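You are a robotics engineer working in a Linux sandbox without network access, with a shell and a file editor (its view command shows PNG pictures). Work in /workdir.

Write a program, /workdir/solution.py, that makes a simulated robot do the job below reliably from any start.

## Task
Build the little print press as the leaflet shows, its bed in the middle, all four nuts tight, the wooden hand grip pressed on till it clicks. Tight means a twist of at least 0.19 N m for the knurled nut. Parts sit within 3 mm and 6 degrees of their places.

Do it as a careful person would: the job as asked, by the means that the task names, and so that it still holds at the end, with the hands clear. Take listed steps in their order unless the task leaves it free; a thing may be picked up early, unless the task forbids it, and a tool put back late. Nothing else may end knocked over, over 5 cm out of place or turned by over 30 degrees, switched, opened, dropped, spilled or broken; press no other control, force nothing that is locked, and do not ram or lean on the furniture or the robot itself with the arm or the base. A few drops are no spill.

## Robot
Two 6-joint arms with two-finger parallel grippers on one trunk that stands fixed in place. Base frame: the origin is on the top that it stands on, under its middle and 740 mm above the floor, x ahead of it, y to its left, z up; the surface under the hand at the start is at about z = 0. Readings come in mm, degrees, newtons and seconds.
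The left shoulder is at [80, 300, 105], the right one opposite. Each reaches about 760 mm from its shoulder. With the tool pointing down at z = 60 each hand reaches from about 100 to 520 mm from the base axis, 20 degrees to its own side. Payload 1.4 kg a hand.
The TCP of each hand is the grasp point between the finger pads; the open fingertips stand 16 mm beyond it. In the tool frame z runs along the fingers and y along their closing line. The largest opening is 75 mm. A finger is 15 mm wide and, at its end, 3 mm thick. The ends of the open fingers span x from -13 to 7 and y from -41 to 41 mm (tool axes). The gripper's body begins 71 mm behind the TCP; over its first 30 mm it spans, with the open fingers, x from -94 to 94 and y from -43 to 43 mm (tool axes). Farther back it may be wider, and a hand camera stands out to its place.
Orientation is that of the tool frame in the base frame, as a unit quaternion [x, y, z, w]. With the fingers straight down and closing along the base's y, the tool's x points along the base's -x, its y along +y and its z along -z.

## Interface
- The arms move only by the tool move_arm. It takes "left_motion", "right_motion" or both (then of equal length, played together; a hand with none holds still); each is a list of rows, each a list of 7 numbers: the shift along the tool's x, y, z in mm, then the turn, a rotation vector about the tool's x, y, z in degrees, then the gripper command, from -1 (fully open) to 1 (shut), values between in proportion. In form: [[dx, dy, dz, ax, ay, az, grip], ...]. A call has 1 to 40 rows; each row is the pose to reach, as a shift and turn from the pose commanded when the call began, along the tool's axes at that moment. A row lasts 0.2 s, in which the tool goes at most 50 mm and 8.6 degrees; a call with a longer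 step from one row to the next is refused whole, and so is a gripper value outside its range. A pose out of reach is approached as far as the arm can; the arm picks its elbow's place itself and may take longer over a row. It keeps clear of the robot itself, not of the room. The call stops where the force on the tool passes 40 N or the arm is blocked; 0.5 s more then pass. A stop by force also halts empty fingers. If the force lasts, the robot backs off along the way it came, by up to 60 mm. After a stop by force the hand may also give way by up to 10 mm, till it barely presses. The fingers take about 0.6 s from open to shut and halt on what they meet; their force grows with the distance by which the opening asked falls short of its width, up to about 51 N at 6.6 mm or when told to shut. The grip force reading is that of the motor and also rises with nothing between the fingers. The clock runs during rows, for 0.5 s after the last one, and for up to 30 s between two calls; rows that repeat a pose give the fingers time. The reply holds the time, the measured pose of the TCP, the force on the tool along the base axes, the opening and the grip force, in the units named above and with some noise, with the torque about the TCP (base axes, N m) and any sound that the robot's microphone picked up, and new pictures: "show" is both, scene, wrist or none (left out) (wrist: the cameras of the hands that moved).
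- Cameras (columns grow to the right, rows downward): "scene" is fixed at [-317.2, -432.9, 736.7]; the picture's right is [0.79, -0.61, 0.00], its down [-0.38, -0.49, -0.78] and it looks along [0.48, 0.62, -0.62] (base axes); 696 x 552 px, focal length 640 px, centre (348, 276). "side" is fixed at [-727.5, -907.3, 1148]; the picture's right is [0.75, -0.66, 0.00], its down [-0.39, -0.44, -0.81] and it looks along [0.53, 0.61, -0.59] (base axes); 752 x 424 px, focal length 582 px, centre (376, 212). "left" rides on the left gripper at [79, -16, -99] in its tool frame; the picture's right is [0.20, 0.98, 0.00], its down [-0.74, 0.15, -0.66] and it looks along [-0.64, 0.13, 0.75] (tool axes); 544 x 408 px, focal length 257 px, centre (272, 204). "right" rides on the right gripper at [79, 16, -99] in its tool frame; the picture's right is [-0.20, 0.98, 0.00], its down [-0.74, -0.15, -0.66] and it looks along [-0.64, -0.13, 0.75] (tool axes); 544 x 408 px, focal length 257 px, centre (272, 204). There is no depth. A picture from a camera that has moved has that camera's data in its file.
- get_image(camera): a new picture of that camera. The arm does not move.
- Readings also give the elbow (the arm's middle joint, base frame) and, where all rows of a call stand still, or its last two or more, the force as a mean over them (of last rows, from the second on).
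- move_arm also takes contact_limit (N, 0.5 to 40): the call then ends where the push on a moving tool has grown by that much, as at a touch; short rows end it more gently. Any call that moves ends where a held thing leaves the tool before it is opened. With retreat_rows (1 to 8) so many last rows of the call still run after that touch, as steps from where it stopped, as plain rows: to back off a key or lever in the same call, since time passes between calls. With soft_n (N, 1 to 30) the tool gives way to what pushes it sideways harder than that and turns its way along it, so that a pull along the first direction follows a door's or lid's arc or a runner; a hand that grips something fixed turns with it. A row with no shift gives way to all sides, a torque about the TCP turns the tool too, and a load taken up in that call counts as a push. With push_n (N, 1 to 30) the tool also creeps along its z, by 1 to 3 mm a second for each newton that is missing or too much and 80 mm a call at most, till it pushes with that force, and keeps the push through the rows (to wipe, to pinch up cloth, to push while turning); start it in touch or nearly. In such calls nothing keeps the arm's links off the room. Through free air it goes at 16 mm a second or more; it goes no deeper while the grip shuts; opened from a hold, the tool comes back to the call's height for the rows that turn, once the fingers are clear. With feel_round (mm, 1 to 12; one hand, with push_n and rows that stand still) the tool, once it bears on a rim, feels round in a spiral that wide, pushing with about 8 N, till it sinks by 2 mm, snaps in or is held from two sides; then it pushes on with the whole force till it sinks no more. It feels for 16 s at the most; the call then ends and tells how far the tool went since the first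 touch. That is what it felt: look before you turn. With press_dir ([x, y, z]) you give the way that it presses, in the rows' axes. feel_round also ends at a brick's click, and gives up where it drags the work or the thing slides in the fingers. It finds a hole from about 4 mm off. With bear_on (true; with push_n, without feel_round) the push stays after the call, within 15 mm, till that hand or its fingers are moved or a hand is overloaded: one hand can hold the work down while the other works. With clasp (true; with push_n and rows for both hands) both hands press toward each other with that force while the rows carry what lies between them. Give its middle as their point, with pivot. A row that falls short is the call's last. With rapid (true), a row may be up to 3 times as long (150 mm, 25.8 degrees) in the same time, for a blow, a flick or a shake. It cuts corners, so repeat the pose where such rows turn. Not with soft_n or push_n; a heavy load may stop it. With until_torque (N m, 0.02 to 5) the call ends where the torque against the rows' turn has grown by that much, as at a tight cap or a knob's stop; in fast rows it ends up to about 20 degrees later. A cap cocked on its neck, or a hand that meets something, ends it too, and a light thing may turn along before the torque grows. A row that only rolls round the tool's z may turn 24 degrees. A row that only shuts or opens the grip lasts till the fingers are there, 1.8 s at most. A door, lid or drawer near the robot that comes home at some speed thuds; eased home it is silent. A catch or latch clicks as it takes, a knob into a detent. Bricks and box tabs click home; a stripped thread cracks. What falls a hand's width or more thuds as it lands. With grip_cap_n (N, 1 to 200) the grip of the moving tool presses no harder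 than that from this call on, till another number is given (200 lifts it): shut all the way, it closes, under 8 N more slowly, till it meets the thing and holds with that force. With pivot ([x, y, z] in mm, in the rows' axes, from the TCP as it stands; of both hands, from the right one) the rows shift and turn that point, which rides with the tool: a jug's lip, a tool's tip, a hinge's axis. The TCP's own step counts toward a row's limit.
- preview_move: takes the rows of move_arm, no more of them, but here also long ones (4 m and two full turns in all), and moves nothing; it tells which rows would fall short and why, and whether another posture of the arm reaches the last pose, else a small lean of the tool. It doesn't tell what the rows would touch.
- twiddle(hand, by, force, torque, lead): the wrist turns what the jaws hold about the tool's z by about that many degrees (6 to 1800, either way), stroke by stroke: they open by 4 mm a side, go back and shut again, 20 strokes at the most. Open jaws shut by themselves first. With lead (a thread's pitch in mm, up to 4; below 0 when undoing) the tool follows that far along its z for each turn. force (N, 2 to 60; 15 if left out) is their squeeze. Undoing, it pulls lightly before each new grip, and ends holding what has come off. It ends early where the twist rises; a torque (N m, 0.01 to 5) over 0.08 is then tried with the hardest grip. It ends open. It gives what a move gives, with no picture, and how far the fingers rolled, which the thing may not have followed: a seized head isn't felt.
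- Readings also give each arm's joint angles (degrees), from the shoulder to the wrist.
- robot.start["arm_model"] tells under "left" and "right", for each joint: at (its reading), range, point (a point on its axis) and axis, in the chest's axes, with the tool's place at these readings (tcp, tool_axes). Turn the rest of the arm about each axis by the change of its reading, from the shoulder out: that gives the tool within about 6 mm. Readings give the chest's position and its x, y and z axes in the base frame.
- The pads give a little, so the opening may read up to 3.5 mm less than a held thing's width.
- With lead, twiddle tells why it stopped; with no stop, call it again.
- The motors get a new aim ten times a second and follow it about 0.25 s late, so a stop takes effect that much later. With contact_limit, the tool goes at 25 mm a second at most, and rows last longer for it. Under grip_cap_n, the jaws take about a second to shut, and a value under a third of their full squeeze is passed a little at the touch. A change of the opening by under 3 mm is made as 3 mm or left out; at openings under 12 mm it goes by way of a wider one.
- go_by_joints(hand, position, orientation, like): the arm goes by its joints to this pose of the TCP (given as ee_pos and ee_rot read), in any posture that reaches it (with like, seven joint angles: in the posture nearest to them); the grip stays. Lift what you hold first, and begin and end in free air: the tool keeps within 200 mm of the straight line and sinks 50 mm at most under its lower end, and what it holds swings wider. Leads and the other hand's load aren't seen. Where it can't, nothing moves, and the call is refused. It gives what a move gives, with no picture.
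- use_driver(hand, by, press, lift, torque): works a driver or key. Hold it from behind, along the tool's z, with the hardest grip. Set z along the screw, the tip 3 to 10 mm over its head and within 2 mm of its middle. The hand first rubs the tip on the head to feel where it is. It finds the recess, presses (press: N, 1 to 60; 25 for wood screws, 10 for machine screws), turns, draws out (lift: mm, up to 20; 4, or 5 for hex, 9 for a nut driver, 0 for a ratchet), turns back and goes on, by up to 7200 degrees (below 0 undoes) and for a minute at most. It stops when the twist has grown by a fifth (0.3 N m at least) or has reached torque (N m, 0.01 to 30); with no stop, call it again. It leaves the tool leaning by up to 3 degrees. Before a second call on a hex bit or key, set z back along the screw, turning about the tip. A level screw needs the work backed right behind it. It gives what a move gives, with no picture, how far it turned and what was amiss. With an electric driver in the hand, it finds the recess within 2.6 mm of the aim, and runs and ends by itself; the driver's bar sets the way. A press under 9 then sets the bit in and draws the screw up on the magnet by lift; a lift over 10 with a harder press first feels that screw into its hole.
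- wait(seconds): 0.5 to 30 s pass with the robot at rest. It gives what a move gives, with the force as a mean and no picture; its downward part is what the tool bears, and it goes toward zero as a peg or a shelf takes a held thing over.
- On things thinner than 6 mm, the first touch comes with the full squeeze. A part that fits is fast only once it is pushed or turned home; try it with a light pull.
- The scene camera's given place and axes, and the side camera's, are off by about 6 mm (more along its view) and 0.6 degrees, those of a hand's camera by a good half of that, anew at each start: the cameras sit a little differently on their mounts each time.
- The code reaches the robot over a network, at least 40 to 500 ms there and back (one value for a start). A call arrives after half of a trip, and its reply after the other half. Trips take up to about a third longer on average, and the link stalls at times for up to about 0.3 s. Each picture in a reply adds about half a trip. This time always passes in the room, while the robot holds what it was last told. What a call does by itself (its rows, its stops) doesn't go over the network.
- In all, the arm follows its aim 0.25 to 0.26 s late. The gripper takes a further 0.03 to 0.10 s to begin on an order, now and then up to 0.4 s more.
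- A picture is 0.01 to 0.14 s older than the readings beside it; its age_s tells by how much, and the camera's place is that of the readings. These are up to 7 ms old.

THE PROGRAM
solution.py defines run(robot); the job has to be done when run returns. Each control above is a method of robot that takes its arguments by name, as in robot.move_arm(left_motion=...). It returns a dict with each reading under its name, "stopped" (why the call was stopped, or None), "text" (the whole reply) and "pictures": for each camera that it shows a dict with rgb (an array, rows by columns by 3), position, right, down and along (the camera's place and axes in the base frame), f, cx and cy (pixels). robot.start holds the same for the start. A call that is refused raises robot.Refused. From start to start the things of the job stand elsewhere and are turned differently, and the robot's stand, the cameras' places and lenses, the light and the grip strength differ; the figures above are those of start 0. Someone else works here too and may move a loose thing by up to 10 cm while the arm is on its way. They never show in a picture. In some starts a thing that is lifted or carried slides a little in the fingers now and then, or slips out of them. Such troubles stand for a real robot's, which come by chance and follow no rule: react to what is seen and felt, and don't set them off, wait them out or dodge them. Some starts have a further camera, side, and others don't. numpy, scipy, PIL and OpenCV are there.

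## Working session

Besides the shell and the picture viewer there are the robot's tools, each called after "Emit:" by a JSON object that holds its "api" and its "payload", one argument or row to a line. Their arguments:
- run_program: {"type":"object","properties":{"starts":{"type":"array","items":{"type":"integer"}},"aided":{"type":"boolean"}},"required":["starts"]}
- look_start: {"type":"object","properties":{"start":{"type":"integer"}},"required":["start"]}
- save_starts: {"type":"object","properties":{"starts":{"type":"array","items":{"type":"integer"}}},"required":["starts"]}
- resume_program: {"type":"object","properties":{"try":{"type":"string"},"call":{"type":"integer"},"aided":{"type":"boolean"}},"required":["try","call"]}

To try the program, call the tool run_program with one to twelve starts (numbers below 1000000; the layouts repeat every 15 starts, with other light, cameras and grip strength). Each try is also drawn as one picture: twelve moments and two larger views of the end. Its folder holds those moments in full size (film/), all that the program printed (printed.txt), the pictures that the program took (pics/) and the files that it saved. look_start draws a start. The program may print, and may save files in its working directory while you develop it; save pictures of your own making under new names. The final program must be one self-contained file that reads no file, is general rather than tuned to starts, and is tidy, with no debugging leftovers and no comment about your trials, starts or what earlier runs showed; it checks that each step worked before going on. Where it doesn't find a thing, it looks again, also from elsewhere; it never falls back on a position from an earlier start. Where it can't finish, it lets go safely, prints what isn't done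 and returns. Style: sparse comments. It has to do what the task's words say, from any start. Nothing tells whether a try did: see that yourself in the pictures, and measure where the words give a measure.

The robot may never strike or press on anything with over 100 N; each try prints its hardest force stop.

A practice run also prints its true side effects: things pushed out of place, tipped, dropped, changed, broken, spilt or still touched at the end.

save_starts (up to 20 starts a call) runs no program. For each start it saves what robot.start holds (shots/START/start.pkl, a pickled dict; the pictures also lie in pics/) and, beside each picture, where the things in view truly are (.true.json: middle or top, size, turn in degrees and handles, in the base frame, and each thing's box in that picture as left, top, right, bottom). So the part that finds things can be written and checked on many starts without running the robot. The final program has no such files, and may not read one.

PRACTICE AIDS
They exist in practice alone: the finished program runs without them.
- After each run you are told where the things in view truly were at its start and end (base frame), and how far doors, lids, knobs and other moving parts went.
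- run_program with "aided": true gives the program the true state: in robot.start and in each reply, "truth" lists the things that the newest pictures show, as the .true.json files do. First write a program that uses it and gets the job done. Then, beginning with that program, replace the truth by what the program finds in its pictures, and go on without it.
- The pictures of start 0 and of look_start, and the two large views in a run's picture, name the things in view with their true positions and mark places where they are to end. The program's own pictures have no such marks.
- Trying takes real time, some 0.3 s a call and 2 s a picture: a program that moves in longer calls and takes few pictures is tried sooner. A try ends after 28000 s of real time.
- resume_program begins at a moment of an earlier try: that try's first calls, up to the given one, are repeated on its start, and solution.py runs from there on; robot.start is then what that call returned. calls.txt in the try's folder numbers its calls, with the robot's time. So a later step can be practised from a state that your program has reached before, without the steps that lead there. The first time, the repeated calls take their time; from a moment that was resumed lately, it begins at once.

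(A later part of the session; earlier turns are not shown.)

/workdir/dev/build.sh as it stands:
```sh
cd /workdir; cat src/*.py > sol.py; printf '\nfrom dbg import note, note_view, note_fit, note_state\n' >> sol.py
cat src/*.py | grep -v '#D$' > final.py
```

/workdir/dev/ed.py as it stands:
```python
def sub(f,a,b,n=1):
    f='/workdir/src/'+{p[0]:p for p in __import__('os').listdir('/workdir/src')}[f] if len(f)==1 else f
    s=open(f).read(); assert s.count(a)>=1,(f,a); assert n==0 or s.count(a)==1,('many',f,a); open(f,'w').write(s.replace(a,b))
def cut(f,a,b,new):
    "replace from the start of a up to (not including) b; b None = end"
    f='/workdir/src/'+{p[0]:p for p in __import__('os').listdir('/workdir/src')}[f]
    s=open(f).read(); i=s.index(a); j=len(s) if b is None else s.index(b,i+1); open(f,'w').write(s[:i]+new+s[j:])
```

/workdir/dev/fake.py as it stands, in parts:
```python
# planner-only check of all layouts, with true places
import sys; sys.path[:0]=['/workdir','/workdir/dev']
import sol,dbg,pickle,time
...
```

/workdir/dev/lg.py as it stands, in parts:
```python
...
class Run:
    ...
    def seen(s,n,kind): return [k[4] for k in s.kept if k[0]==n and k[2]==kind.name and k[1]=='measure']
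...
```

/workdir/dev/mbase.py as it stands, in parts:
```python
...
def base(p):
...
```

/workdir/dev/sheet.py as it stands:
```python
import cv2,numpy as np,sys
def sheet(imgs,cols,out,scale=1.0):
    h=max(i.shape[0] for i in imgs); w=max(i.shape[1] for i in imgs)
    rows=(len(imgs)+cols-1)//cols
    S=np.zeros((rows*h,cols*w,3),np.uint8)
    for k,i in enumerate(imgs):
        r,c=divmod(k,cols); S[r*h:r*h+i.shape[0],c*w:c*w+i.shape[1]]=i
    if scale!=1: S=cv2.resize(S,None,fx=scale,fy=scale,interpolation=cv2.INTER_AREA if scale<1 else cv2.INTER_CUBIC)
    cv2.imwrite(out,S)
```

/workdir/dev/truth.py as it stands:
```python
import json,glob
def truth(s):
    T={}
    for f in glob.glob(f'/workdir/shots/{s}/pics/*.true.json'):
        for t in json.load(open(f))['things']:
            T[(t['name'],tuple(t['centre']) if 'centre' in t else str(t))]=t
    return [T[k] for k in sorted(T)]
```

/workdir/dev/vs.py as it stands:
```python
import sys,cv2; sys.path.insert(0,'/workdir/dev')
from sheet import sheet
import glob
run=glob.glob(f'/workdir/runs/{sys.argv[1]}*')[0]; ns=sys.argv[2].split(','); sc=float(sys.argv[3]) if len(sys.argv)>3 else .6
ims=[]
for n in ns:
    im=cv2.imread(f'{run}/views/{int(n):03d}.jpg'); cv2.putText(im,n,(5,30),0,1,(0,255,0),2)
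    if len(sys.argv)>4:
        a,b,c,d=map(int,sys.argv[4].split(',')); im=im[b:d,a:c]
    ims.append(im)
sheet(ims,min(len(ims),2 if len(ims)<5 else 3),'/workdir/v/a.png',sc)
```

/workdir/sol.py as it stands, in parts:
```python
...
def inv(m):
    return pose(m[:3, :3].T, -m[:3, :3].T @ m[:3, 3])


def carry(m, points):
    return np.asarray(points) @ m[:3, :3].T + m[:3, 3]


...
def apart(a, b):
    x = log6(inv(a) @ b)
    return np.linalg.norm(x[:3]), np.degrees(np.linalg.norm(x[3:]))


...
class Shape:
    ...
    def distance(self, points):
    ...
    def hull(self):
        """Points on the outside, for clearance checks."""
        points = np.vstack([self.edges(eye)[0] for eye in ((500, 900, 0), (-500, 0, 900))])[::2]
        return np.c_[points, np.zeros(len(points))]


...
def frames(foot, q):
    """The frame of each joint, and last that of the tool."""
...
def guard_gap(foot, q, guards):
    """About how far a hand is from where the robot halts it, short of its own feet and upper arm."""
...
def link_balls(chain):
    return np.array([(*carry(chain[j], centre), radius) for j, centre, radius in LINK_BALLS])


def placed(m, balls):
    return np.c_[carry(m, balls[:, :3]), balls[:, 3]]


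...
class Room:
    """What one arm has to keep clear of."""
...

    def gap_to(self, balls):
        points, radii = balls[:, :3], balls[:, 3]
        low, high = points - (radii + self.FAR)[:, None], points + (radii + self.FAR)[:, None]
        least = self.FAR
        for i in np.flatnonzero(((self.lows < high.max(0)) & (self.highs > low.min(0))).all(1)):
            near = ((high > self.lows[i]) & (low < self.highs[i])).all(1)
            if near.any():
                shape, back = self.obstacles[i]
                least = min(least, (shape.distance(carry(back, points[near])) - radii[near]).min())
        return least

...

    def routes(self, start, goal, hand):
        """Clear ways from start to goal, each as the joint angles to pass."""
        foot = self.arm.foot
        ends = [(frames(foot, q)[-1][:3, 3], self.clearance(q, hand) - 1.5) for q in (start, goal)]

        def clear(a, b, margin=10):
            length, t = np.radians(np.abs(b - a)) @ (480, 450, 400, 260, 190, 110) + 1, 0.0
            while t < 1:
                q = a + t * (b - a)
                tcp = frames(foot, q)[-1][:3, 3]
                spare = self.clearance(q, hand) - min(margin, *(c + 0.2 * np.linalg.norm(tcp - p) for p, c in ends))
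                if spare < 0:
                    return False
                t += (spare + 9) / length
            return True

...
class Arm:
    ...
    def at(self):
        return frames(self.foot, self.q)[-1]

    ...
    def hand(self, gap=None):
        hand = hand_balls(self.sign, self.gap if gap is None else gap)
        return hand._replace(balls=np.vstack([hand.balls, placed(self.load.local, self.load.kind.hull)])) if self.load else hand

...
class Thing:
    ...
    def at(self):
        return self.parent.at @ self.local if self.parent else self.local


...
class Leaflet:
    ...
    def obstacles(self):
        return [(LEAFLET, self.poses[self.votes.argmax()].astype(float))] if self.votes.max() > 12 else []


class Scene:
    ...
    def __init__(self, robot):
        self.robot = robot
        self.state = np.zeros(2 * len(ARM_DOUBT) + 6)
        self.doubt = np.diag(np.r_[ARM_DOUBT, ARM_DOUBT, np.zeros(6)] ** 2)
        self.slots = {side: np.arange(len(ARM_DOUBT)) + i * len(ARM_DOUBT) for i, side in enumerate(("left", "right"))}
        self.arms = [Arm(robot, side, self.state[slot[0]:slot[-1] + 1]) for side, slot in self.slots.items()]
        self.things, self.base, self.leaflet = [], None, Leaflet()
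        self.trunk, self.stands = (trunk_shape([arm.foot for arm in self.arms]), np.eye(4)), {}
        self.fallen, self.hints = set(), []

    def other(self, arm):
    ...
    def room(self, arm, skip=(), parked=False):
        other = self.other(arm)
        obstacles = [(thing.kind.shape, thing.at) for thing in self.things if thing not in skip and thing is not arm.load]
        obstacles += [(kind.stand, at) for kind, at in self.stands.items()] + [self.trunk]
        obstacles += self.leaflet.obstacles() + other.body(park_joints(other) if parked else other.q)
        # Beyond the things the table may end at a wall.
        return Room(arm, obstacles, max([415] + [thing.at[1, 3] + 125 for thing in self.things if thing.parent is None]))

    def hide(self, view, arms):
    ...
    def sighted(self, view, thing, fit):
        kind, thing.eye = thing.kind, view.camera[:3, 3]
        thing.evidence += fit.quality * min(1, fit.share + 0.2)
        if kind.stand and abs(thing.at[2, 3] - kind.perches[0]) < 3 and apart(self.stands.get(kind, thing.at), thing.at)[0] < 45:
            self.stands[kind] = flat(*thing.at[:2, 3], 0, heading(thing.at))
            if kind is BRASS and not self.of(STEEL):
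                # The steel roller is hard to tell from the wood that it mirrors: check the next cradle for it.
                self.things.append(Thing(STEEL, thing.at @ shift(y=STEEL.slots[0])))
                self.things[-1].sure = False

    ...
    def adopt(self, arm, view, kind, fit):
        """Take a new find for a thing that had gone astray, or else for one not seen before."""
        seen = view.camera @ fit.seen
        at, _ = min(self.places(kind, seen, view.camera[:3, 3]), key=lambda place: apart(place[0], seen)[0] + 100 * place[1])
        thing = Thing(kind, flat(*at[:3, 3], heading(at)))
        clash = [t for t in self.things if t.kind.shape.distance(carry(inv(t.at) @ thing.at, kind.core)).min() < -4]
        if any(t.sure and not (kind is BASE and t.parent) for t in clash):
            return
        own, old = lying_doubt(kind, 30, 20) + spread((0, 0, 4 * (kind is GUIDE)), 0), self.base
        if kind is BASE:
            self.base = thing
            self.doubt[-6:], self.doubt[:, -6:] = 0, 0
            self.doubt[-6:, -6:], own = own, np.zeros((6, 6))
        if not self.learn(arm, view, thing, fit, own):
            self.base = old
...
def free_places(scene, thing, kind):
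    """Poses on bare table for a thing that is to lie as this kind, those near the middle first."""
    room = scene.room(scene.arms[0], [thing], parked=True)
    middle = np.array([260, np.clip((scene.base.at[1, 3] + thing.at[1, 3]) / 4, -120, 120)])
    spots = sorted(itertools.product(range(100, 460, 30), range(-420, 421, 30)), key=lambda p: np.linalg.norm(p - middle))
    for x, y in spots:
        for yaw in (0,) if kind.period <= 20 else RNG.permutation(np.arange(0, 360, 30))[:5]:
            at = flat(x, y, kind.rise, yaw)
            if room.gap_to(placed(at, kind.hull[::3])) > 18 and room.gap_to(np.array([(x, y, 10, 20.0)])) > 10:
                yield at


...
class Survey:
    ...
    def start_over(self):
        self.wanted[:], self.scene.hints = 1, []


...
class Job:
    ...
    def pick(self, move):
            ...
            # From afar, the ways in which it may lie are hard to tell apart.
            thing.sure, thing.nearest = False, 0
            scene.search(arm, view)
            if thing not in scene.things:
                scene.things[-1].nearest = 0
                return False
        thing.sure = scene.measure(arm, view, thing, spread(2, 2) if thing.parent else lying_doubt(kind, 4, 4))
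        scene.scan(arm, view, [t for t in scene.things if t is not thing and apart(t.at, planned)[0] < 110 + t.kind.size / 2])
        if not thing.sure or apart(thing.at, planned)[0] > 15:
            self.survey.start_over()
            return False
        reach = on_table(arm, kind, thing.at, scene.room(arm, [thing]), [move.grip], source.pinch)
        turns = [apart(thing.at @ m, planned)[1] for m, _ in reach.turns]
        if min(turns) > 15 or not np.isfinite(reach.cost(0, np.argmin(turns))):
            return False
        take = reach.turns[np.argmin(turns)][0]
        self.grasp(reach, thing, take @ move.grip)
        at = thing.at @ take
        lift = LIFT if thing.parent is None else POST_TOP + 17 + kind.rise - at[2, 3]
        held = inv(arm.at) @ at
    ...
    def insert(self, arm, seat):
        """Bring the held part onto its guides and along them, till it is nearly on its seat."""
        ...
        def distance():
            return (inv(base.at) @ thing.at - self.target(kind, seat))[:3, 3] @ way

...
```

View /workdir/runs/033_start71/film.png

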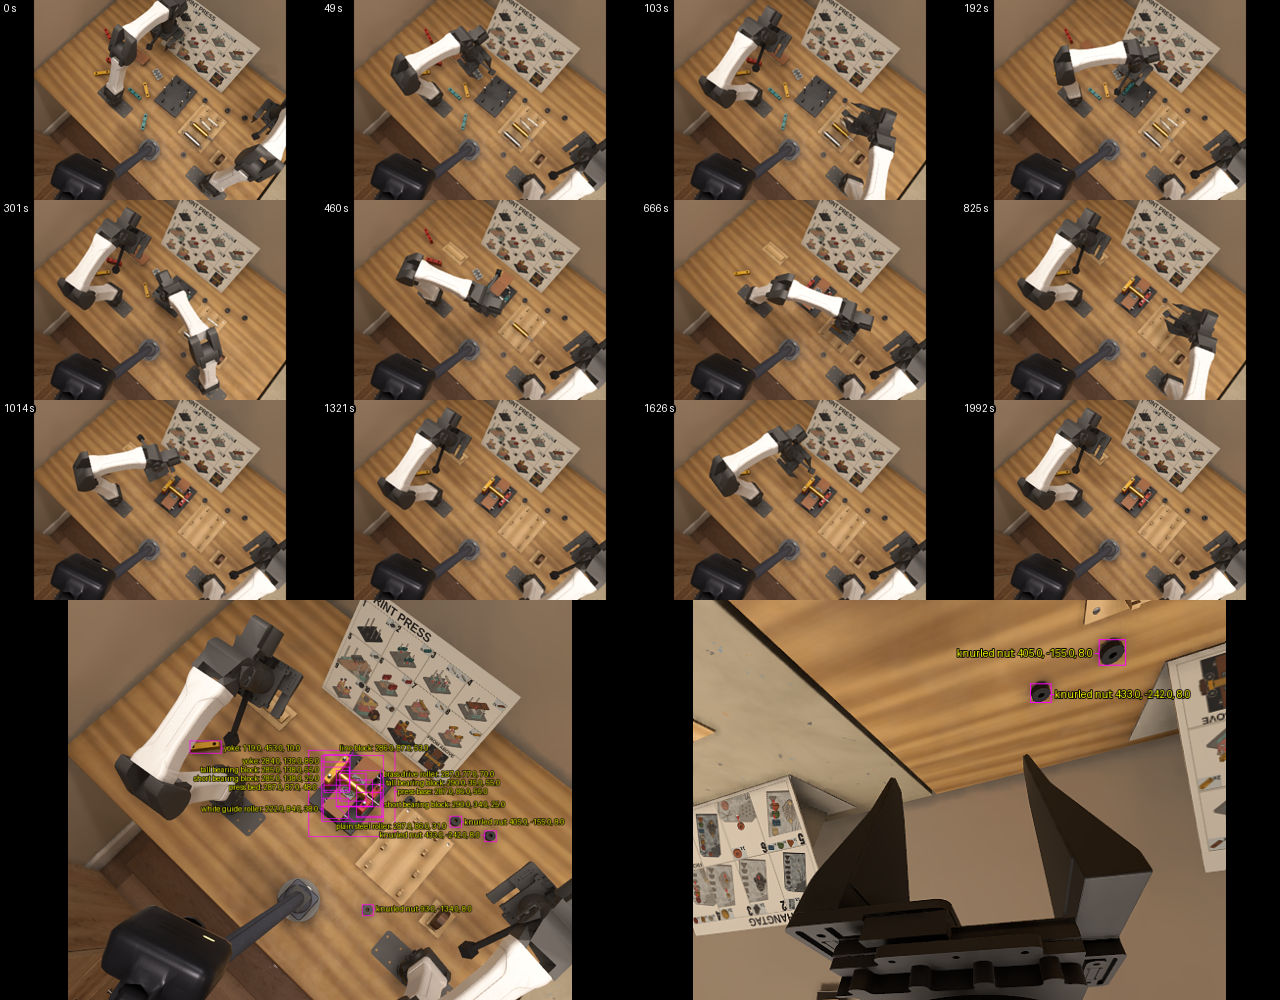

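```bash
cd /workdir; cat dev/ed.py; cp -r src src_033; python - <<'E'
import sys; sys.path.insert(0,'/workdir/dev')
from ed import *
cut('d','    def gap_to(self, balls):','    def routes(','''    def gaps_to(self, balls):
        points, radii = balls[:, :3], balls[:, 3]
        low, high = points - (radii + self.FAR)[:, None], points + (radii + self.FAR)[:, None]
        gaps = np.full(len(self.obstacles), self.FAR)
        for i in np.flatnonzero(((self.lows < high.max(0)) & (self.highs > low.min(0))).all(1)):
            near = ((high > self.lows[i]) & (low < self.highs[i])).all(1)
            if near.any():
                shape, back = self.obstacles[i]
                gaps[i] = min(self.FAR, (shape.distance(carry(back, points[near])) - radii[near]).min())
        return gaps

    def gaps(self, q, hand):
        """The arm's distance from the table, the wall, itself and each obstacle."""
        chain = frames(self.arm.foot, q)
        balls, links = placed(chain[-1], hand.balls), link_balls(chain)
        both = np.vstack([balls, links])
        own = carry(inv(chain[1]), balls[:, :3])
        own[:, 2] -= np.clip(own[:, 2], 0, 264)
        own = (np.linalg.norm(own, axis=1) - balls[:, 3]).min() - 40
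        own = min(own, (guard_gap(self.arm.foot, q - self.offset, hand.guards) + 2) / 2.3)
        # The gap to its own body is known well, so it needs less to spare.
        bounds = (both[:, 2] - both[:, 3]).min(), self.left_edge - (both[:, 1] + both[:, 3]).max(), own + 3 * max(0, own - 5)
        return np.concatenate([bounds, np.minimum(self.gaps_to(balls), self.gaps_to(links))])

    def clearance(self, q, hand):
        return self.gaps(q, hand).min()

''')
sub('d','''        foot = self.arm.foot
        ends = [(frames(foot, q)[-1][:3, 3], self.clearance(q, hand) - 1.5) for q in (start, goal)]
''','''        foot, ends = self.arm.foot, []
        # Near its ends a way may be as tight as they are, but overlap only what they overlap.
        for q in (start, goal):
            gaps = self.gaps(q, hand)
            ends.append((frames(foot, q)[-1][:3, 3], np.minimum(gaps, max(gaps.min(), 0)) - 1.5))
''')
sub('d','''                spare = self.clearance(q, hand) - min(margin, *(c + 0.2 * np.linalg.norm(tcp - p) for p, c in ends))
''','''                needed = np.minimum(*(gaps + 0.2 * np.linalg.norm(tcp - p) for p, gaps in ends))
                spare = (self.gaps(q, hand) - np.minimum(margin, needed)).min()
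''')
sub('g','room.gap_to(placed(at, kind.hull[::3])) > 18 and room.gap_to(np.array([(x, y, 10, 20.0)])) > 10','room.gaps_to(placed(at, kind.hull[::3])).min() > 18 and room.gaps_to(np.array([(x, y, 10, 20.0)])).min() > 10')
sub('f','''        # Beyond the things the table may end at a wall.
        return Room(arm, obstacles, max([415] + [thing.at[1, 3] + 125 for thing in self.things if thing.parent is None]))
''','''        return Room(arm, obstacles, self.left_edge)
''')
sub('f','''        self.fallen, self.hints = set(), []
''','''        self.fallen, self.hints, self.left_edge = set(), [], 415.0
''')
sub('f','''        thing.evidence += fit.quality * min(1, fit.share + 0.2)
''','''        thing.evidence += fit.quality * min(1, fit.share + 0.2)
        # Beyond the things the table may end at a wall.
        self.left_edge = max(self.left_edge, thing.at[1, 3] + 125)
''')
sub('f','''        clash = [t for t in self.things if t.kind.shape.distance(carry(inv(t.at) @ thing.at, kind.core)).min() < -4]
''','''        # From afar, what lies right beside its like is the same one seen again.
        blurred = np.linalg.norm(fit.seen[:3, 3]) / 30
        clash = [t for t in self.things
                 if t.kind.shape.distance(carry(inv(t.at) @ thing.at, kind.core)).min() < blurred * (t.kind.family is kind.family) - 4]
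''')
sub('h','''        if not thing.sure or apart(thing.at, planned)[0] > 15:
            self.survey.start_over()
''','''        if not thing.sure or apart(thing.at, planned)[0] > 15:
            arm.failed += [planned @ move.grip] * (not thing.sure)
            self.survey.start_over()
''')
E
sh dev/build.sh; grep -n "gap_to" -r src dev/*.py; cat dev/fake.py
```

```text
def sub(f,a,b,n=1):
    f='/workdir/src/'+{p[0]:p for p in __import__('os').listdir('/workdir/src')}[f] if len(f)==1 else f
    s=open(f).read(); assert s.count(a)>=1,(f,a); assert n==0 or s.count(a)==1,('many',f,a); open(f,'w').write(s.replace(a,b))
def cut(f,a,b,new):
    "replace from the start of a up to (not including) b; b None = end"
    f='/workdir/src/'+{p[0]:p for p in __import__('os').listdir('/workdir/src')}[f]
    s=open(f).read(); i=s.index(a); j=len(s) if b is None else s.index(b,i+1); open(f,'w').write(s[:i]+new+s[j:])
dev/drop.py:14:        if room.gap_to(placed(at,v.hull))>2: break
# planner-only check of all layouts, with true places
import sys; sys.path[:0]=['/workdir','/workdir/dev']
import sol,dbg,pickle,time
from sol import *
from truth import truth
dbg.G.quiet=True
NAME={'press base':BASE,'short bearing block':SHORT,'tall bearing block':TALL,'yoke':YOKE,'plain steel roller':STEEL,'brass drive roller':BRASS,'white guide roller':GUIDE,'press bed':BED,'lino block':LINO,'knurled nut':NUT}
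def setup(s):
    class R: start=pickle.load(open(f'/workdir/shots/{s}/start.pkl','rb'))
    job=Job(R); sc=job.scene
    for c in ('scene','side'): sc.glance(R.start['pictures'][c])
    for t in truth(s):
        k=NAME[t['name']]; x,y,z=t['centre']; yaw=t['yaw']+(0 if k is BASE else 90)
        if k in(STEEL,BRASS,GUIDE): yaw=-90 if z>15 else -90+RNG.normal(0,12)
        else: z=t['foot_top_z'][0]
        if k is BRASS: y+=9.5; br=(x,y)
        th=Thing(k,flat(x,y,z,yaw)); sc.things.append(th)
        if k.stand: sc.stands[k]=flat(x,y,0,yaw)
        if k is BASE: sc.base=th
    sc.things.append(Thing(WHEEL,flat(br[0]-45,br[1]-156,31,-90))); sc.stands[WHEEL]=flat(br[0]-44,br[1]-155,0,-90)
    from bed import EXTRA
    sc.things+=[Thing(NUT,flat(*p,0,0)) for p in EXTRA.get(s%15,[])]
    while len(sc.of(NUT))<4: sc.things.append(Thing(NUT,flat(br[0]+190,br[1]-140-40*len(sc.of(NUT)),0,0)))
    for a in sc.arms: a.read_q=park_joints(a)
    return job
def pitch(g): return np.degrees(np.arccos(-g[2,2]))*np.sign(-g[2,0])
if __name__=='__main__':
  for s in map(int,sys.argv[1:]):
    job=setup(s); sc=job.scene; out=[]; t0=time.time()
    for kind in PARTS:
        n=0
        while sum(t.done for t in sc.of(kind))<kind.count and n<kind.count*3:
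            n+=1
            if kind is BRASS and n==1: job.seats[BRASS]=axle_sides(sc); out.append('sides%d'%len(job.seats[BRASS]))
            for pinch in range(3):
                ts=[t for t in sc.of(kind) if not t.done]; m=plan(sc,ts,seat_goals(sc,ts,job.seats[kind],pinch),pinch)
                if m: break
            if pinch: out.append('pinch%d'%pinch)
            if m is None:
                out.append(kind.name[:5]+':NONE')
                for t,se in zip([t for t in sc.of(kind) if not t.done],job.seats[kind]): t.local,t.parent,t.done=se,sc.base,True
                break
            arm,th=m.source.arm,m.source.thing; seat=m.goal.seat is not None
            q0=joints(arm.foot,th.at@m.take@m.grip@shift(z=-m.source.standoff)); r0=next(sc.room(arm).routes(park_joints(arm),q0,arm.hand(75)),None)
            q1=joints(arm.foot,shift(z=LIFT)@th.at@m.take@m.grip)
            th.local,th.parent,arm.load=inv(m.grip),arm,th
            way,rise=way_in(kind,m.goal.seat) if seat else (UP,LIFT)
            q2=joints(arm.foot,shift(*(sc.base.at[:3,:3]@way*rise))@m.goal.at@m.put@m.grip); r1=next(sc.room(arm).routes(q1,q2,arm.hand(kind.width)),None); arm.load=None
            if seat:
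                th.local,th.parent,th.done=m.goal.seat,sc.base,True
                job.seats[kind]=[x for x in job.seats[kind] if x is not m.goal.seat]
                if kind is BRASS: job.seats[WHEEL]=[x for x in WHEEL.seats if x[0,0]*m.goal.seat[0,0]>0]
            else: th.local,th.parent=m.goal.at,None
            out.append(f"{kind.name[:4]}{arm.side[0].upper()}{'' if seat else '>T'} {m.cost:.1f}/{pitch(m.grip):.0f}"+(lambda g:' g%.0f'%g if g<12 else '')(min(guard_gap(arm.foot,joints(arm.foot,m.source.at@m.take@m.grip@shift(z=-d)),hand_balls(arm.sign,gap).guards) for d,gap in ((0,m.source.opening),(30,m.source.opening),(m.source.standoff,75))))+('!r0' if r0 is None else '')+('!r1' if r1 is None else ''))
    print(s,'%.0fs'%(time.time()-t0),' | '.join(out),flush=True)
```

```bash
cd /workdir; python - <<'E'
import sys; sys.path.insert(0,'/workdir/dev')
from truth import truth
for s in range(15):
    T=truth(s); bed=[t for t in T if t['name']=='press bed'][0]['centre']; base=[t for t in T if t['name']=='press base'][0]['centre']
    print(s,'base',base[:2],'bed',bed[:2],'wall~',bed[1]+320,'max y',max(t['centre'][1] for t in T))
from ed import *
sub('f','''        self.left_edge = max(self.left_edge, thing.at[1, 3] + 125)
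''','''        self.left_edge = max(self.left_edge, (thing.at[1, 3] + 125) * (thing.evidence > 0.8))
''')
sub('g','''    spots = sorted(itertools.product(range(100, 460, 30), range(-420, 421, 30)), key=lambda p: np.linalg.norm(p - middle))
    for x, y in spots:
''','''    spots = itertools.product(range(100, 460, 30), range(-420, int(min(421, scene.left_edge - 120)), 30))
    for x, y in sorted(spots, key=lambda p: np.linalg.norm(p - middle)):
''')
sub('/workdir/dev/fake.py',"    for a in sc.arms: a.read_q","    sc.left_edge=max([415]+[t.at[1,3]+125 for t in sc.things])\n    for a in sc.arms: a.read_q")
sub('/workdir/dev/drop.py',"room.gap_to(placed(at,v.hull))","room.gaps_to(placed(at,v.hull)).min()")
E
sh dev/build.sh; (OMP_NUM_THREADS=1 python dev/fake.py 0 1 2 3 4 5 6 7 > /tmp/f1.txt 2>&1 & OMP_NUM_THREADS=1 python dev/fake.py 8 9 10 11 12 13 14 > /tmp/f2.txt 2>&1; wait); cat /tmp/f1.txt /tmp/f2.txt
```

```text
0 base [228.0, 177.0] bed [370.0, 510.0] wall~ 830.0 max y 669.0
1 base [199.0, -79.0] bed [315.0, 268.0] wall~ 588.0 max y 437.0
2 base [348.0, 7.0] bed [370.0, 310.0] wall~ 630.0 max y 409.0
3 base [330.0, 34.0] bed [370.0, 310.0] wall~ 630.0 max y 474.0
4 base [300.0, 113.0] bed [376.0, 458.0] wall~ 778.0 max y 515.0
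5 base [295.0, 100.0] bed [370.0, 410.0] wall~ 730.0 max y 526.0
6 base [201.0, 27.0] bed [365.0, 305.0] wall~ 625.0 max y 445.0
7 base [218.0, -70.0] bed [370.0, 210.0] wall~ 530.0 max y 350.0
8 base [288.0, -18.0] bed [370.0, 310.0] wall~ 630.0 max y 446.0
9 base [305.0, 26.0] bed [370.0, 310.0] wall~ 630.0 max y 450.0
10 base [304.0, -207.0] bed [370.0, 110.0] wall~ 430.0 max y 280.0
11 base [287.0, 86.0] bed [320.0, 410.0] wall~ 730.0 max y 581.0
12 base [238.0, -9.0] bed [369.0, 303.0] wall~ 623.0 max y 449.0
13 base [339.0, 238.0] bed [370.0, 516.0] wall~ 836.0 max y 667.0
14 base [358.0, -203.0] bed [371.0, 116.0] wall~ 436.0 max y 116.0
0 22s shorL 3.2/8 | shorL>T 0.1/15 | shorR 2.7/40 | whitL 0.1/15 | whitL 1.6/15 | steeL 0.5/15 | bedL 4.8/-20 | linoL 3.8/0 | tallL 1.5/8 | tallL>T 0.0/8 | tallR 1.6/40 | sides1 | brasL 0.3/8 | yokeL 2.7/8 | yokeL 6.6/8 | nutL 0.0/8 | nutL 0.0/8 | nutR 0.9/30 | nutR 1.7/40 | handR 3.8/-10
1 43s shorR 2.0/15 | shorR 2.0/15 | whitR 1.8/22 | whitR 2.1/15 | steeR 4.3/15 | bedR 4.3/40 | linoL 4.9/30 | tallL 1.6/15 | pinch1 | tallL>T 6.4/8 g4 | tallR 0.1/15 | sides2 | brasR 0.3/8 | yokeR 1.7/15 | yokeL>T 0.5/8 | yokeR 1.7/15 | nutR 0.0/8 | nutR 0.0/8 | nutR 0.0/8 | nutR 2.4/-20 | handR 3.1/-10
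2 16s shorR 2.0/15 | shorR 2.6/40 | whitR 1.5/15 | whitR 2.8/15 | steeR 0.4/22 | bedL 4.5/-20 | linoR 2.8/22 | tallL 0.4/15 | tallL 1.2/30 | sides2 | brasR 0.7/22 | yokeL 1.7/15 | yokeL 2.3/30 | nutR 0.1/15 | nutR 0.1/15 | nutR 0.4/22 | nutR 0.9/30 | handR 3.4/-10
3 17s shorL 2.0/15 | shorL 2.6/40 | whitR 0.1/15 | whitR 2.6/22 | steeR 0.7/22 | bedL 4.9/-20 | linoL 2.5/15 | tallL 0.1/15 | tallL 0.9/30 | sides1 | brasR 1.1/22 | yokeL 1.8/15 | yokeL 5.2/-20 | nutL 0.0/8 | nutL 0.1/15 | nutR 0.1/15 | nutR 0.4/22 | handR 2.3/-10
4 21s shorL 1.9/8 | shorR 3.4/30 | whitL 1.5/15 | whitR 1.8/22 | steeL 0.4/22 | bedL 4.2/40 | linoL 2.4/8 | tallL 0.1/15 | tallL 0.1/15 | sides2 | brasR 1.2/30 | yokeL 1.7/15 | yokeL 1.7/8 | nutL 0.0/8 | nutR 0.4/22 | nutL 0.9/-10 | nutR 1.5/30 | handR>T 0.0/8 | handR 3.4/50
5 22s shorL 2.0/15 | shorL 4.6/15 g3 | whitR 1.8/22 | whitL 2.4/22 | steeL 0.4/22 | bedL 4.2/40 | linoL 2.4/8 | tallL 0.3/8 | tallL 2.2/8 | sides2 | brasL 0.6/15 | yokeL 1.7/15 | yokeL 1.7/15 | nutR 0.1/15 | nutR 0.4/22 | nutR 0.9/30 | nutR>T 1.7/-10 | nutL 0.0/8 | handR>T 0.1/15 | handR 3.4/50
6 26s shorL 2.0/15 | shorL 2.0/15 | whitR 0.1/15 | whitR 2.2/15 | steeR 0.4/22 | bedL 5.9/22 | linoL 2.8/22 | tallL 0.1/15 | tallL>T 3.3/-20 | tallL 0.1/15 | sides1 | brasR 1.3/8 | yokeL 1.7/15 | yokeL 1.7/8 | nutR 0.0/8 | nutR 0.0/8 | nutR 0.1/15 | nutR 0.1/15 | handR>T 0.0/8 | handL 2.6/-10
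7 24s shorR 2.0/15 | shorR 2.0/15 | whitR 1.5/15 | whitR 2.4/22 | steeR 0.7/15 | bedL 3.5/-20 | linoR 2.5/15 | tallR 0.1/15 | tallL 0.8/22 | sides2 | brasR 0.3/8 | yokeL 1.9/22 | yokeL 5.1/-20 | nutR 0.0/8 | nutR 0.0/8 | nutR 0.0/8 | nutR 0.4/22 | handR 5.6/-10
8 16s shorR 2.0/15 | shorL 2.0/15 | whitR 0.1/15 | whitR 1.8/22 | steeR 0.4/22 | bedL 3.9/-20 | linoR 3.0/15 | tallL 0.2/15 | tallL 1.8/22 | sides2 | brasR 0.4/15 | yokeL 1.7/15 | yokeL 3.7/-10 | nutR 0.0/8 | nutR 0.1/15 | nutR 0.1/15 | nutR 2.4/-10 g10 | handR 6.2/-20
9 32s shorL 2.0/15 | pinch1 | shorL 5.7/8 g12 | whitR 0.1/15 | whitR 1.5/15 | steeR 0.4/22 | bedL 5.8/22 | linoR>T 1.3/15 | linoL 2.5/15 | tallL 0.1/15 | tallL 0.6/15 | sides2 | brasR 0.4/15 | yokeL 1.7/15 | yokeL 1.8/15 | nutR 0.1/15 | nutR 0.1/15 | nutR 0.6/22 | nutR 0.6/22 | handR>T 0.7/8 | handL 3.6/-10
10 16s shorR 1.9/8 | shorR 1.9/8 | whitR 0.7/15 | whitR 2.1/15 | steeR 0.8/22 | bedR 5.2/30 | linoR 2.4/8 | tallR 0.0/8 | tallL>T 0.3/0 | tallR 0.1/15 | sides2 | brasR 0.9/15 | yokeR 1.7/15 | yokeR 1.8/15 | nutR 0.0/8 | nutR 0.0/8 | nutR 0.0/8 | nutR 0.6/22 | handR>T 0.1/15 | handR 2.0/-10
11 30s shorL 2.0/15 | shorR 2.6/40 | whitR 1.5/15 | whitR 3.2/22 | steeL 0.4/22 | bedL 4.2/40 | linoL 2.5/15 | tallL 0.1/15 | tallL 0.3/15 | sides2 | brasL 0.4/15 | yokeL 1.7/15 | yokeL 1.7/15 | nutL 0.1/8 | nutR 0.1/15 | nutR 0.1/15 | nutL 0.4/15 | handR>T 1.2/0 g9 | handR 3.6/50
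12 28s shorR 2.2/15 g10 | shorR 2.9/15 | whitR 0.1/15 | whitR 2.8/22 | steeR 0.4/22 | bedL 4.9/-20 | linoL 5.0/15 | tallL 1.5/8 | tallR 3.6/40 | sides1 | brasR 0.7/22 | yokeL 2.8/8 | yokeL>T 3.8/-20 | yokeR 1.8/22 | nutR 0.0/8 | nutR 0.1/15 | nutR 0.1/15 | nutR 1.5/-10 | handR 2.1/-10
13 18s shorL 2.5/15 | shorL 3.1/15 | whitL 0.1/15 | whitL 1.6/15 | steeL 0.4/22 | bedL 4.3/-20 | linoL 6.4/-30 g6 | tallL 1.1/15 | tallL 1.5/15 | sides1 | brasR>T 0.4/15 | brasL 0.3/8 | yokeL 2.1/15 | yokeL 4.8/40 | nutL 0.9/30 | nutL 0.9/30 | nutR>T 0.1/15 | nutL 0.1/8 | nutR>T 0.0/8 | nutL 0.1/15 | handR 3.8/-10
14 30s shorR 2.0/15 | shorR 2.8/15 | whitR 2.4/22 | whitR 2.5/15 | steeR 0.4/22 | bedR 4.2/40 | pinch2 | linoR 5.5/15 g5 | tallR 0.2/15 | tallL>T 1.9/8 | tallR 0.9/30 | sides1 | brasR 2.3/8 | yokeR 1.7/15 | yokeR 2.5/15 | nutR 0.0/8 | nutR 0.0/8 | nutR 0.1/15 | nutR 1.6/30 | handR>T 0.0/8 | handL 3.4/50
```

```bash
cd /workdir; for s in 68 69 70 72 73; do echo == $s; grep -n "TROUBLE" runs/033_start$s/out.txt | head -8; done; grep -B14 "TROUBLE" runs/033_start68/out.txt | cut -c1-200 | head -70
```

```text
== 68
178:[116 178] TROUBLE the white guide roller is not where it was
191:[131 203] TROUBLE the fingers missed the white guide roller
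1024:[929 1430] TROUBLE the hand grip cannot be made out in the hand
== 69
359:[305 572] TROUBLE the fingers missed the lino block
== 70
== 72
216:[139 224] TROUBLE the fingers missed the white guide roller
229:[155 250] TROUBLE the fingers missed the white guide roller
672:[665 977] TROUBLE the fingers missed the nut
== 73
160:[95 178] TROUBLE the fingers missed the short bearing block
536:[495 796] TROUBLE the yoke has slid in the fingers
[110 170] view 20 right tcp [ 382.06 -235.2   103.37] gap 74.90 q [ 12.  11.   6.  67.  14. -78.]
[110 170]    measure white guide roller q 0.82 c 0.93 s 1.00 [ 383.4 -215.7   20. ] yaw 89.7 far 195
[110 170]    learn white guide roller d [-2.45 -1.06 -1.02] [ 0.12  0.16 -0.54] strain 0.6
[110 170]    measure brass roller q 0.87 c 0.85 s 0.77 [ 278.7 -214.8   21.1] yaw -90.3 far 213
[110 170]    learn brass roller d [ 0.46  0.15 -0.89] [ 0.01  0.24 -0.79] strain 0.5
[110 170]    measure white guide roller q 0.90 c 0.94 s 1.00 [ 353.3 -199.8   10.8] yaw 90.4 far 212
[110 170]    learn white guide roller d [-1.31 -0.54  0.19] [-0.04 -0.    0.24] strain 0.2
[110 170]    measure nut q 0.95 c 0.75 s 1.00 [ 436.6 -275.     0.6] yaw -0.3 far 198
[110 170]    learn nut d [-0.96 -1.84  0.64] [-0.02 -0.07 -0.1 ] strain 0.3
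[110 170]    measure nut q 0.92 c 0.59 s 1.00 [ 405.5 -102.     0.2] yaw -0.2 far 292
[110 170]    learn nut d [ 0.96 -1.71  0.18] [-0.1  -0.24 -0.06] strain 0.3
[115 176] view 21 right tcp [ 382.42 -223.92   57.94] gap 26.10 q [ 14.  13.  14.  57.  14. -77.]
[115 176]    measure white guide roller q 0.90 c 0.99 s 0.26 [ 351.8 -196.9    9.9] yaw 90.7 far 174
[115 176]    learn white guide roller d [10.28 32.83 -0.74] [ 1.   -0.13  0.99] strain 9.1
[116 178] TROUBLE the white guide roller is not where it was
[116 178] PLAN white guide roller right cost 2.73 from [ 359.2  -199.75   10.66] to [216.8  -16.25  39.06] grip [-1.39  0.   13.39] 8.00 True 0 0
[120 189] view 22 right tcp [ 353.57 -186.09   92.58] gap 74.90 q [ 18.  10.  11.  71.  -7. 106.]
[120 189]    measure white guide roller q 0.90 c 0.83 s 0.55 [ 352.1 -198.9    9.5] yaw 90.6 far 195
[120 189]    learn white guide roller d [ 0.86  7.1  -1.1 ] [ 0.38 -0.09  0.39] strain 2.3
[120 189]    measure brass roller q 0.91 c 0.79 s 0.79 [ 278.9 -213.5   21.5] yaw -89.8 far 214
[120 189]    learn brass roller d [-1.59  0.14 -0.49] [ 0.   -0.02  0.46] strain 0.3
[120 189]    measure steel roller q 0.83 c 0.45 s 1.00 [ 218.7 -213.8   21.5] yaw 90.3 far 246
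[120 189]    learn steel roller d [ 1.13 -0.54 -0.51] [-0.06 -0.09 -0.12] strain 0.3
[125 195] view 23 right tcp [ 353.6  -192.81   47.46] gap 26.10 q [ 17.  10.  20.  60.  -8. 106.]
[125 195]    measure white guide roller q 0.66 c 0.64 s 1.00 [ 354.6 -193.1   19.8] yaw 90.2 far 143
[125 195]    learn white guide roller d [-0.64  0.65 -1.24] [ 0.27 -0.44 -0.37] strain 0.3
[129 200] GRIP white guide roller gap 0.00 off [ 0.36  1.06 -1.13]
[131 203] TROUBLE the fingers missed the white guide roller
--
[922 1421]    learn yoke d [ 0.94 -0.96 -0.4 ] [-0.32  0.07  0.2 ] strain 2.3
[922 1421]    measure press base q 0.97 c 0.87 s 0.09 [281.7 -17.4   0.1] yaw 88.6 far 181
[922 1421]    learn press base d [-0.01 -0.6  -0.33] [-0.44 -0.09  0.01] strain 1.8
[922 1421]    measure brass roller q 0.76 c 0.92 s 0.12 [281.4 -16.5  70.3] yaw -91.5 far 122
[922 1421]    learn brass roller d [-0.9  -0.01 -0.13] [ 0.   -0.21 -0.14] strain 1.4
[922 1421]    measure hand grip q 0.91 c 0.97 s 0.41 [ 277.8 -111.8   71.7] yaw -91.1 far 129
[922 1421]    learn hand grip d [-0.23 -0.07  0.34] [-0.   -0.39  0.31] strain 0.5
[924 1424] peck hand grip miss 0.50 dist 9.78 aim 10 [-1.  -1.3 -0.2]
[928 1427] view 146 right tcp [283.1  -90.63  78.32] gap 51.50 q [ 25.  21.   9.  81.  22. 114.]
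[928 1427]    measure press base q 0.96 c 0.94 s 0.08 [280.9 -16.8  -0.3] yaw 88.6 far 178
[928 1427]    learn press base d [ 0.6   0.37 -0.63] [ 0.37 -0.12 -0.02] strain 2.0
[928 1427]    measure brass roller q 0.95 c 0.95 s 0.36 [280.6 -15.4  71. ] yaw -91.1 far 117
[928 1427]    learn brass roller d [-1.16 -0.97  0.68] [ 0.07 -0.37  0.37] strain 7.3
[928 1427]    measure hand grip q 0.00 c 0.00 s 0.00 [279.  -89.3  71.1] yaw -91.4 far 129
[929 1430] TROUBLE the hand grip cannot be made out in the hand
```

```bash
cd /workdir; python dev/vs.py 033_start68 20,21,22,23,145,146 0.6; grep -B12 "TROUBLE" runs/033_start72/out.txt | grep -v learn| cut -c1-200 | head -60; grep -B12 "TROUBLE" runs/033_start69/out.txt | cut -c1-200 | head -30;  grep -B12 "TROUBLE the fingers" runs/033_start73/out.txt | cut -c1-200 | head -30
```

```text
[123 200] PLAN white guide roller right cost 0.11 from [ 398.64 -212.61   21.1 ] to [185.76 -42.68  38.35] grip [-2.59  0.   13.9 ] 15.00 True 0 0
[127 208] view 24 right tcp [ 396.9  -234.1   103.63] gap 75.00 q [ 11.  14.   2.  71.  14. -77.]
[127 208]    measure white guide roller q 0.87 c 0.90 s 1.00 [ 393.2 -214.2   18.4] yaw 90.9 far 202
[127 208]    measure brass roller q 0.83 c 0.81 s 0.77 [ 290.6 -214.9   20.3] yaw -89.3 far 220
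[127 208]    measure white guide roller q 0.91 c 0.94 s 1.00 [ 359.4 -228.9   10.2] yaw 101.0 far 202
[132 214] view 25 right tcp [ 395.88 -221.58   54.28] gap 26.40 q [ 13.  16.  11.  60.  14. -76.]
[132 214]    measure white guide roller q 0.93 c 0.99 s 0.21 [ 356.4 -210.8   18.4] yaw 101.0 far 160
[137 220] GRIP white guide roller gap 0.00 off [-0.83 -1.4  -2.48]
[139 224] TROUBLE the fingers missed the white guide roller
[139 224] PLAN white guide roller right cost 1.77 from [ 366.97 -214.43   21.02] to [185.87 -42.32  38.4 ] grip [-2.59  0.   13.9 ] 15.00 True 0 0
[143 235] view 26 right tcp [ 353.18 -192.24   97.55] gap 75.00 q [ 20.  11.   7.  76. -14. 101.]
[143 235]    measure white guide roller q 0.69 c 0.79 s 1.00 [ 356.  -215.1   21.7] yaw 101.0 far 196
[143 235]    measure brass roller q 0.88 c 0.71 s 0.85 [ 290.7 -213.9   19.8] yaw -89.2 far 208
[143 235]    measure steel roller q 0.84 c 0.46 s 1.00 [ 230.5 -215.3   19.8] yaw -89.0 far 235
[148 240] view 27 right tcp [ 354.44 -205.68   55.86] gap 25.80 q [ 18.  10.  19.  64. -15. 100.]
[148 240]    measure white guide roller q 0.63 c 0.55 s 0.94 [ 359.8 -223.1   18.6] yaw 102.1 far 164
[153 246] GRIP white guide roller gap 0.00 off [-0.38  2.37 -1.66]
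[155 250] TROUBLE the fingers missed the white guide roller
--
[650 958] view 98 right tcp [244.63 -65.06 141.25] gap 36.70 q [49.  6.  3. 74. -5. 43.]
[650 958]    measure press base q 0.93 c 0.91 s 0.18 [237.3  -5.6   0.6] yaw 124.4 far 249
[650 958]    measure nut q 0.85 c 0.70 s 1.00 [244.  -65.4  93.8] yaw 124.5 far 163
[650 958] PLAN nut right cost 0.11 from [ 463.06 -377.5    -0.  ] to [185.34  20.31  94.96] grip [-2.59  0.   24.4 ] 15.00 True 0 0
[654 965] view 99 right tcp [ 443.17 -367.96   92.9 ] gap 74.80 q [-11.  21.  -4.  58.  -2.  11.]
[654 965]    measure nut q 0.97 c 0.73 s 1.00 [ 456.8 -374.9   -1.6] yaw 0.0 far 207
[659 969] view 100 right tcp [ 451.94 -372.66   44.33] gap 38.80 q [-11.  25.   2.  49.  -2.  11.]
[659 969]    measure nut q 0.15 c 0.00 s 0.97 [ 459.  -364.7   -5.4] yaw 0.3 far 163
[663 974] GRIP nut gap 0.00 off [-0.44 -0.    1.12]
[665 977] TROUBLE the fingers missed the nut
[288 532]    measure press base q 0.90 c 0.45 s 0.46 [301.2  29.4  -0.6] yaw 54.0 far 260
[288 532]    learn press base d [0.12 0.93 0.13] [ 0.37 -0.08  0.08] strain 1.3
[288 532]    measure bed q 0.89 c 0.97 s 0.90 [302.9  28.6  44.1] yaw 144.2 far 228
[288 532]    learn bed d [-0.56 -0.31  0.65] [0.03 0.01 0.2 ] strain 0.4
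[288 532] inspect bed True [-0.54 -0.3   0.62] [0.54 0.45 0.63] 0.03
[288 532] PLAN lino block right cost 1.34 from [128.96 149.16  -0.04] to [190. -30.   0.] grip [-2.59  0.   21.9 ] 15.00 False 0 0
[294 555] view 49 right tcp [136.29 131.41  91.63] gap 74.90 q [ 81.  32. -21.  63.   7. -27.]
[294 555]    measure lino block q 0.92 c 0.98 s 1.00 [120.2 150.7   2.9] yaw 111.1 far 205
[294 555]    learn lino block d [4.6  7.64 2.9 ] [-0.11 -0.8  -0.09] strain 5.3
[299 561] view 50 right tcp [122.5  143.16  46.52] gap 50.00 q [ 83.  34. -15.  54.   7. -26.]
[299 561]    measure lino block q 0.18 c 0.00 s 0.86 [114.3 158.1   8. ] yaw 106.6 far 164
[303 568] GRIP lino block gap 0.00 off [-0.32 -0.21  0.91]
[305 572] TROUBLE the fingers missed the lino block
[84 161]    measure short bearing block q 0.99 c 0.87 s 0.37 [296.8 234.3  14.1] yaw 91.9 far 233
[84 161]    learn short bearing block d [-0.61 -1.31 -0.17] [-1.08 -0.07  0.13] strain 1.4
[84 161] inspect short bearing block True [-0.48 -1.11 -0.01] [0.48 1.19 0.07] 0.56
[84 161] PLAN short bearing block left cost 3.42 from [198.26 535.12   0.01] to [399.41 238.04  13.79] grip [ 5.41  0.   27.4 ] 15.00 True 0 0
[88 168] view 17 left tcp [185.04 534.33  93.4 ] gap 74.90 q [ 62.  -3.  24.  65. -14.  66.]
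[88 168]    measure short bearing block q 0.90 c 0.84 s 1.00 [197.7 535.8   0.3] yaw -4.7 far 202
[88 168]    learn short bearing block d [-0.65  0.63  0.26] [0.44 0.12 0.01] strain 0.6
[88 168]    measure bed q 0.84 c 0.99 s 0.83 [376.  519.   12.6] yaw 87.1 far 331
[88 168]    learn bed d [ 1.58  1.11 -0.41] [0.35 0.07 0.56] strain 0.7
[88 168]    measure yoke q 1.00 c 0.96 s 1.00 [298.3 528.3  -0.2] yaw 60.7 far 272
[88 168]    learn yoke d [ 0.17  0.49 -0.2 ] [-0.06  0.07  0.42] strain 0.1
[93 175] GRIP short bearing block gap 0.00 off [0.41 0.47 1.06]
[95 178] TROUBLE the fingers missed the short bearing block
```

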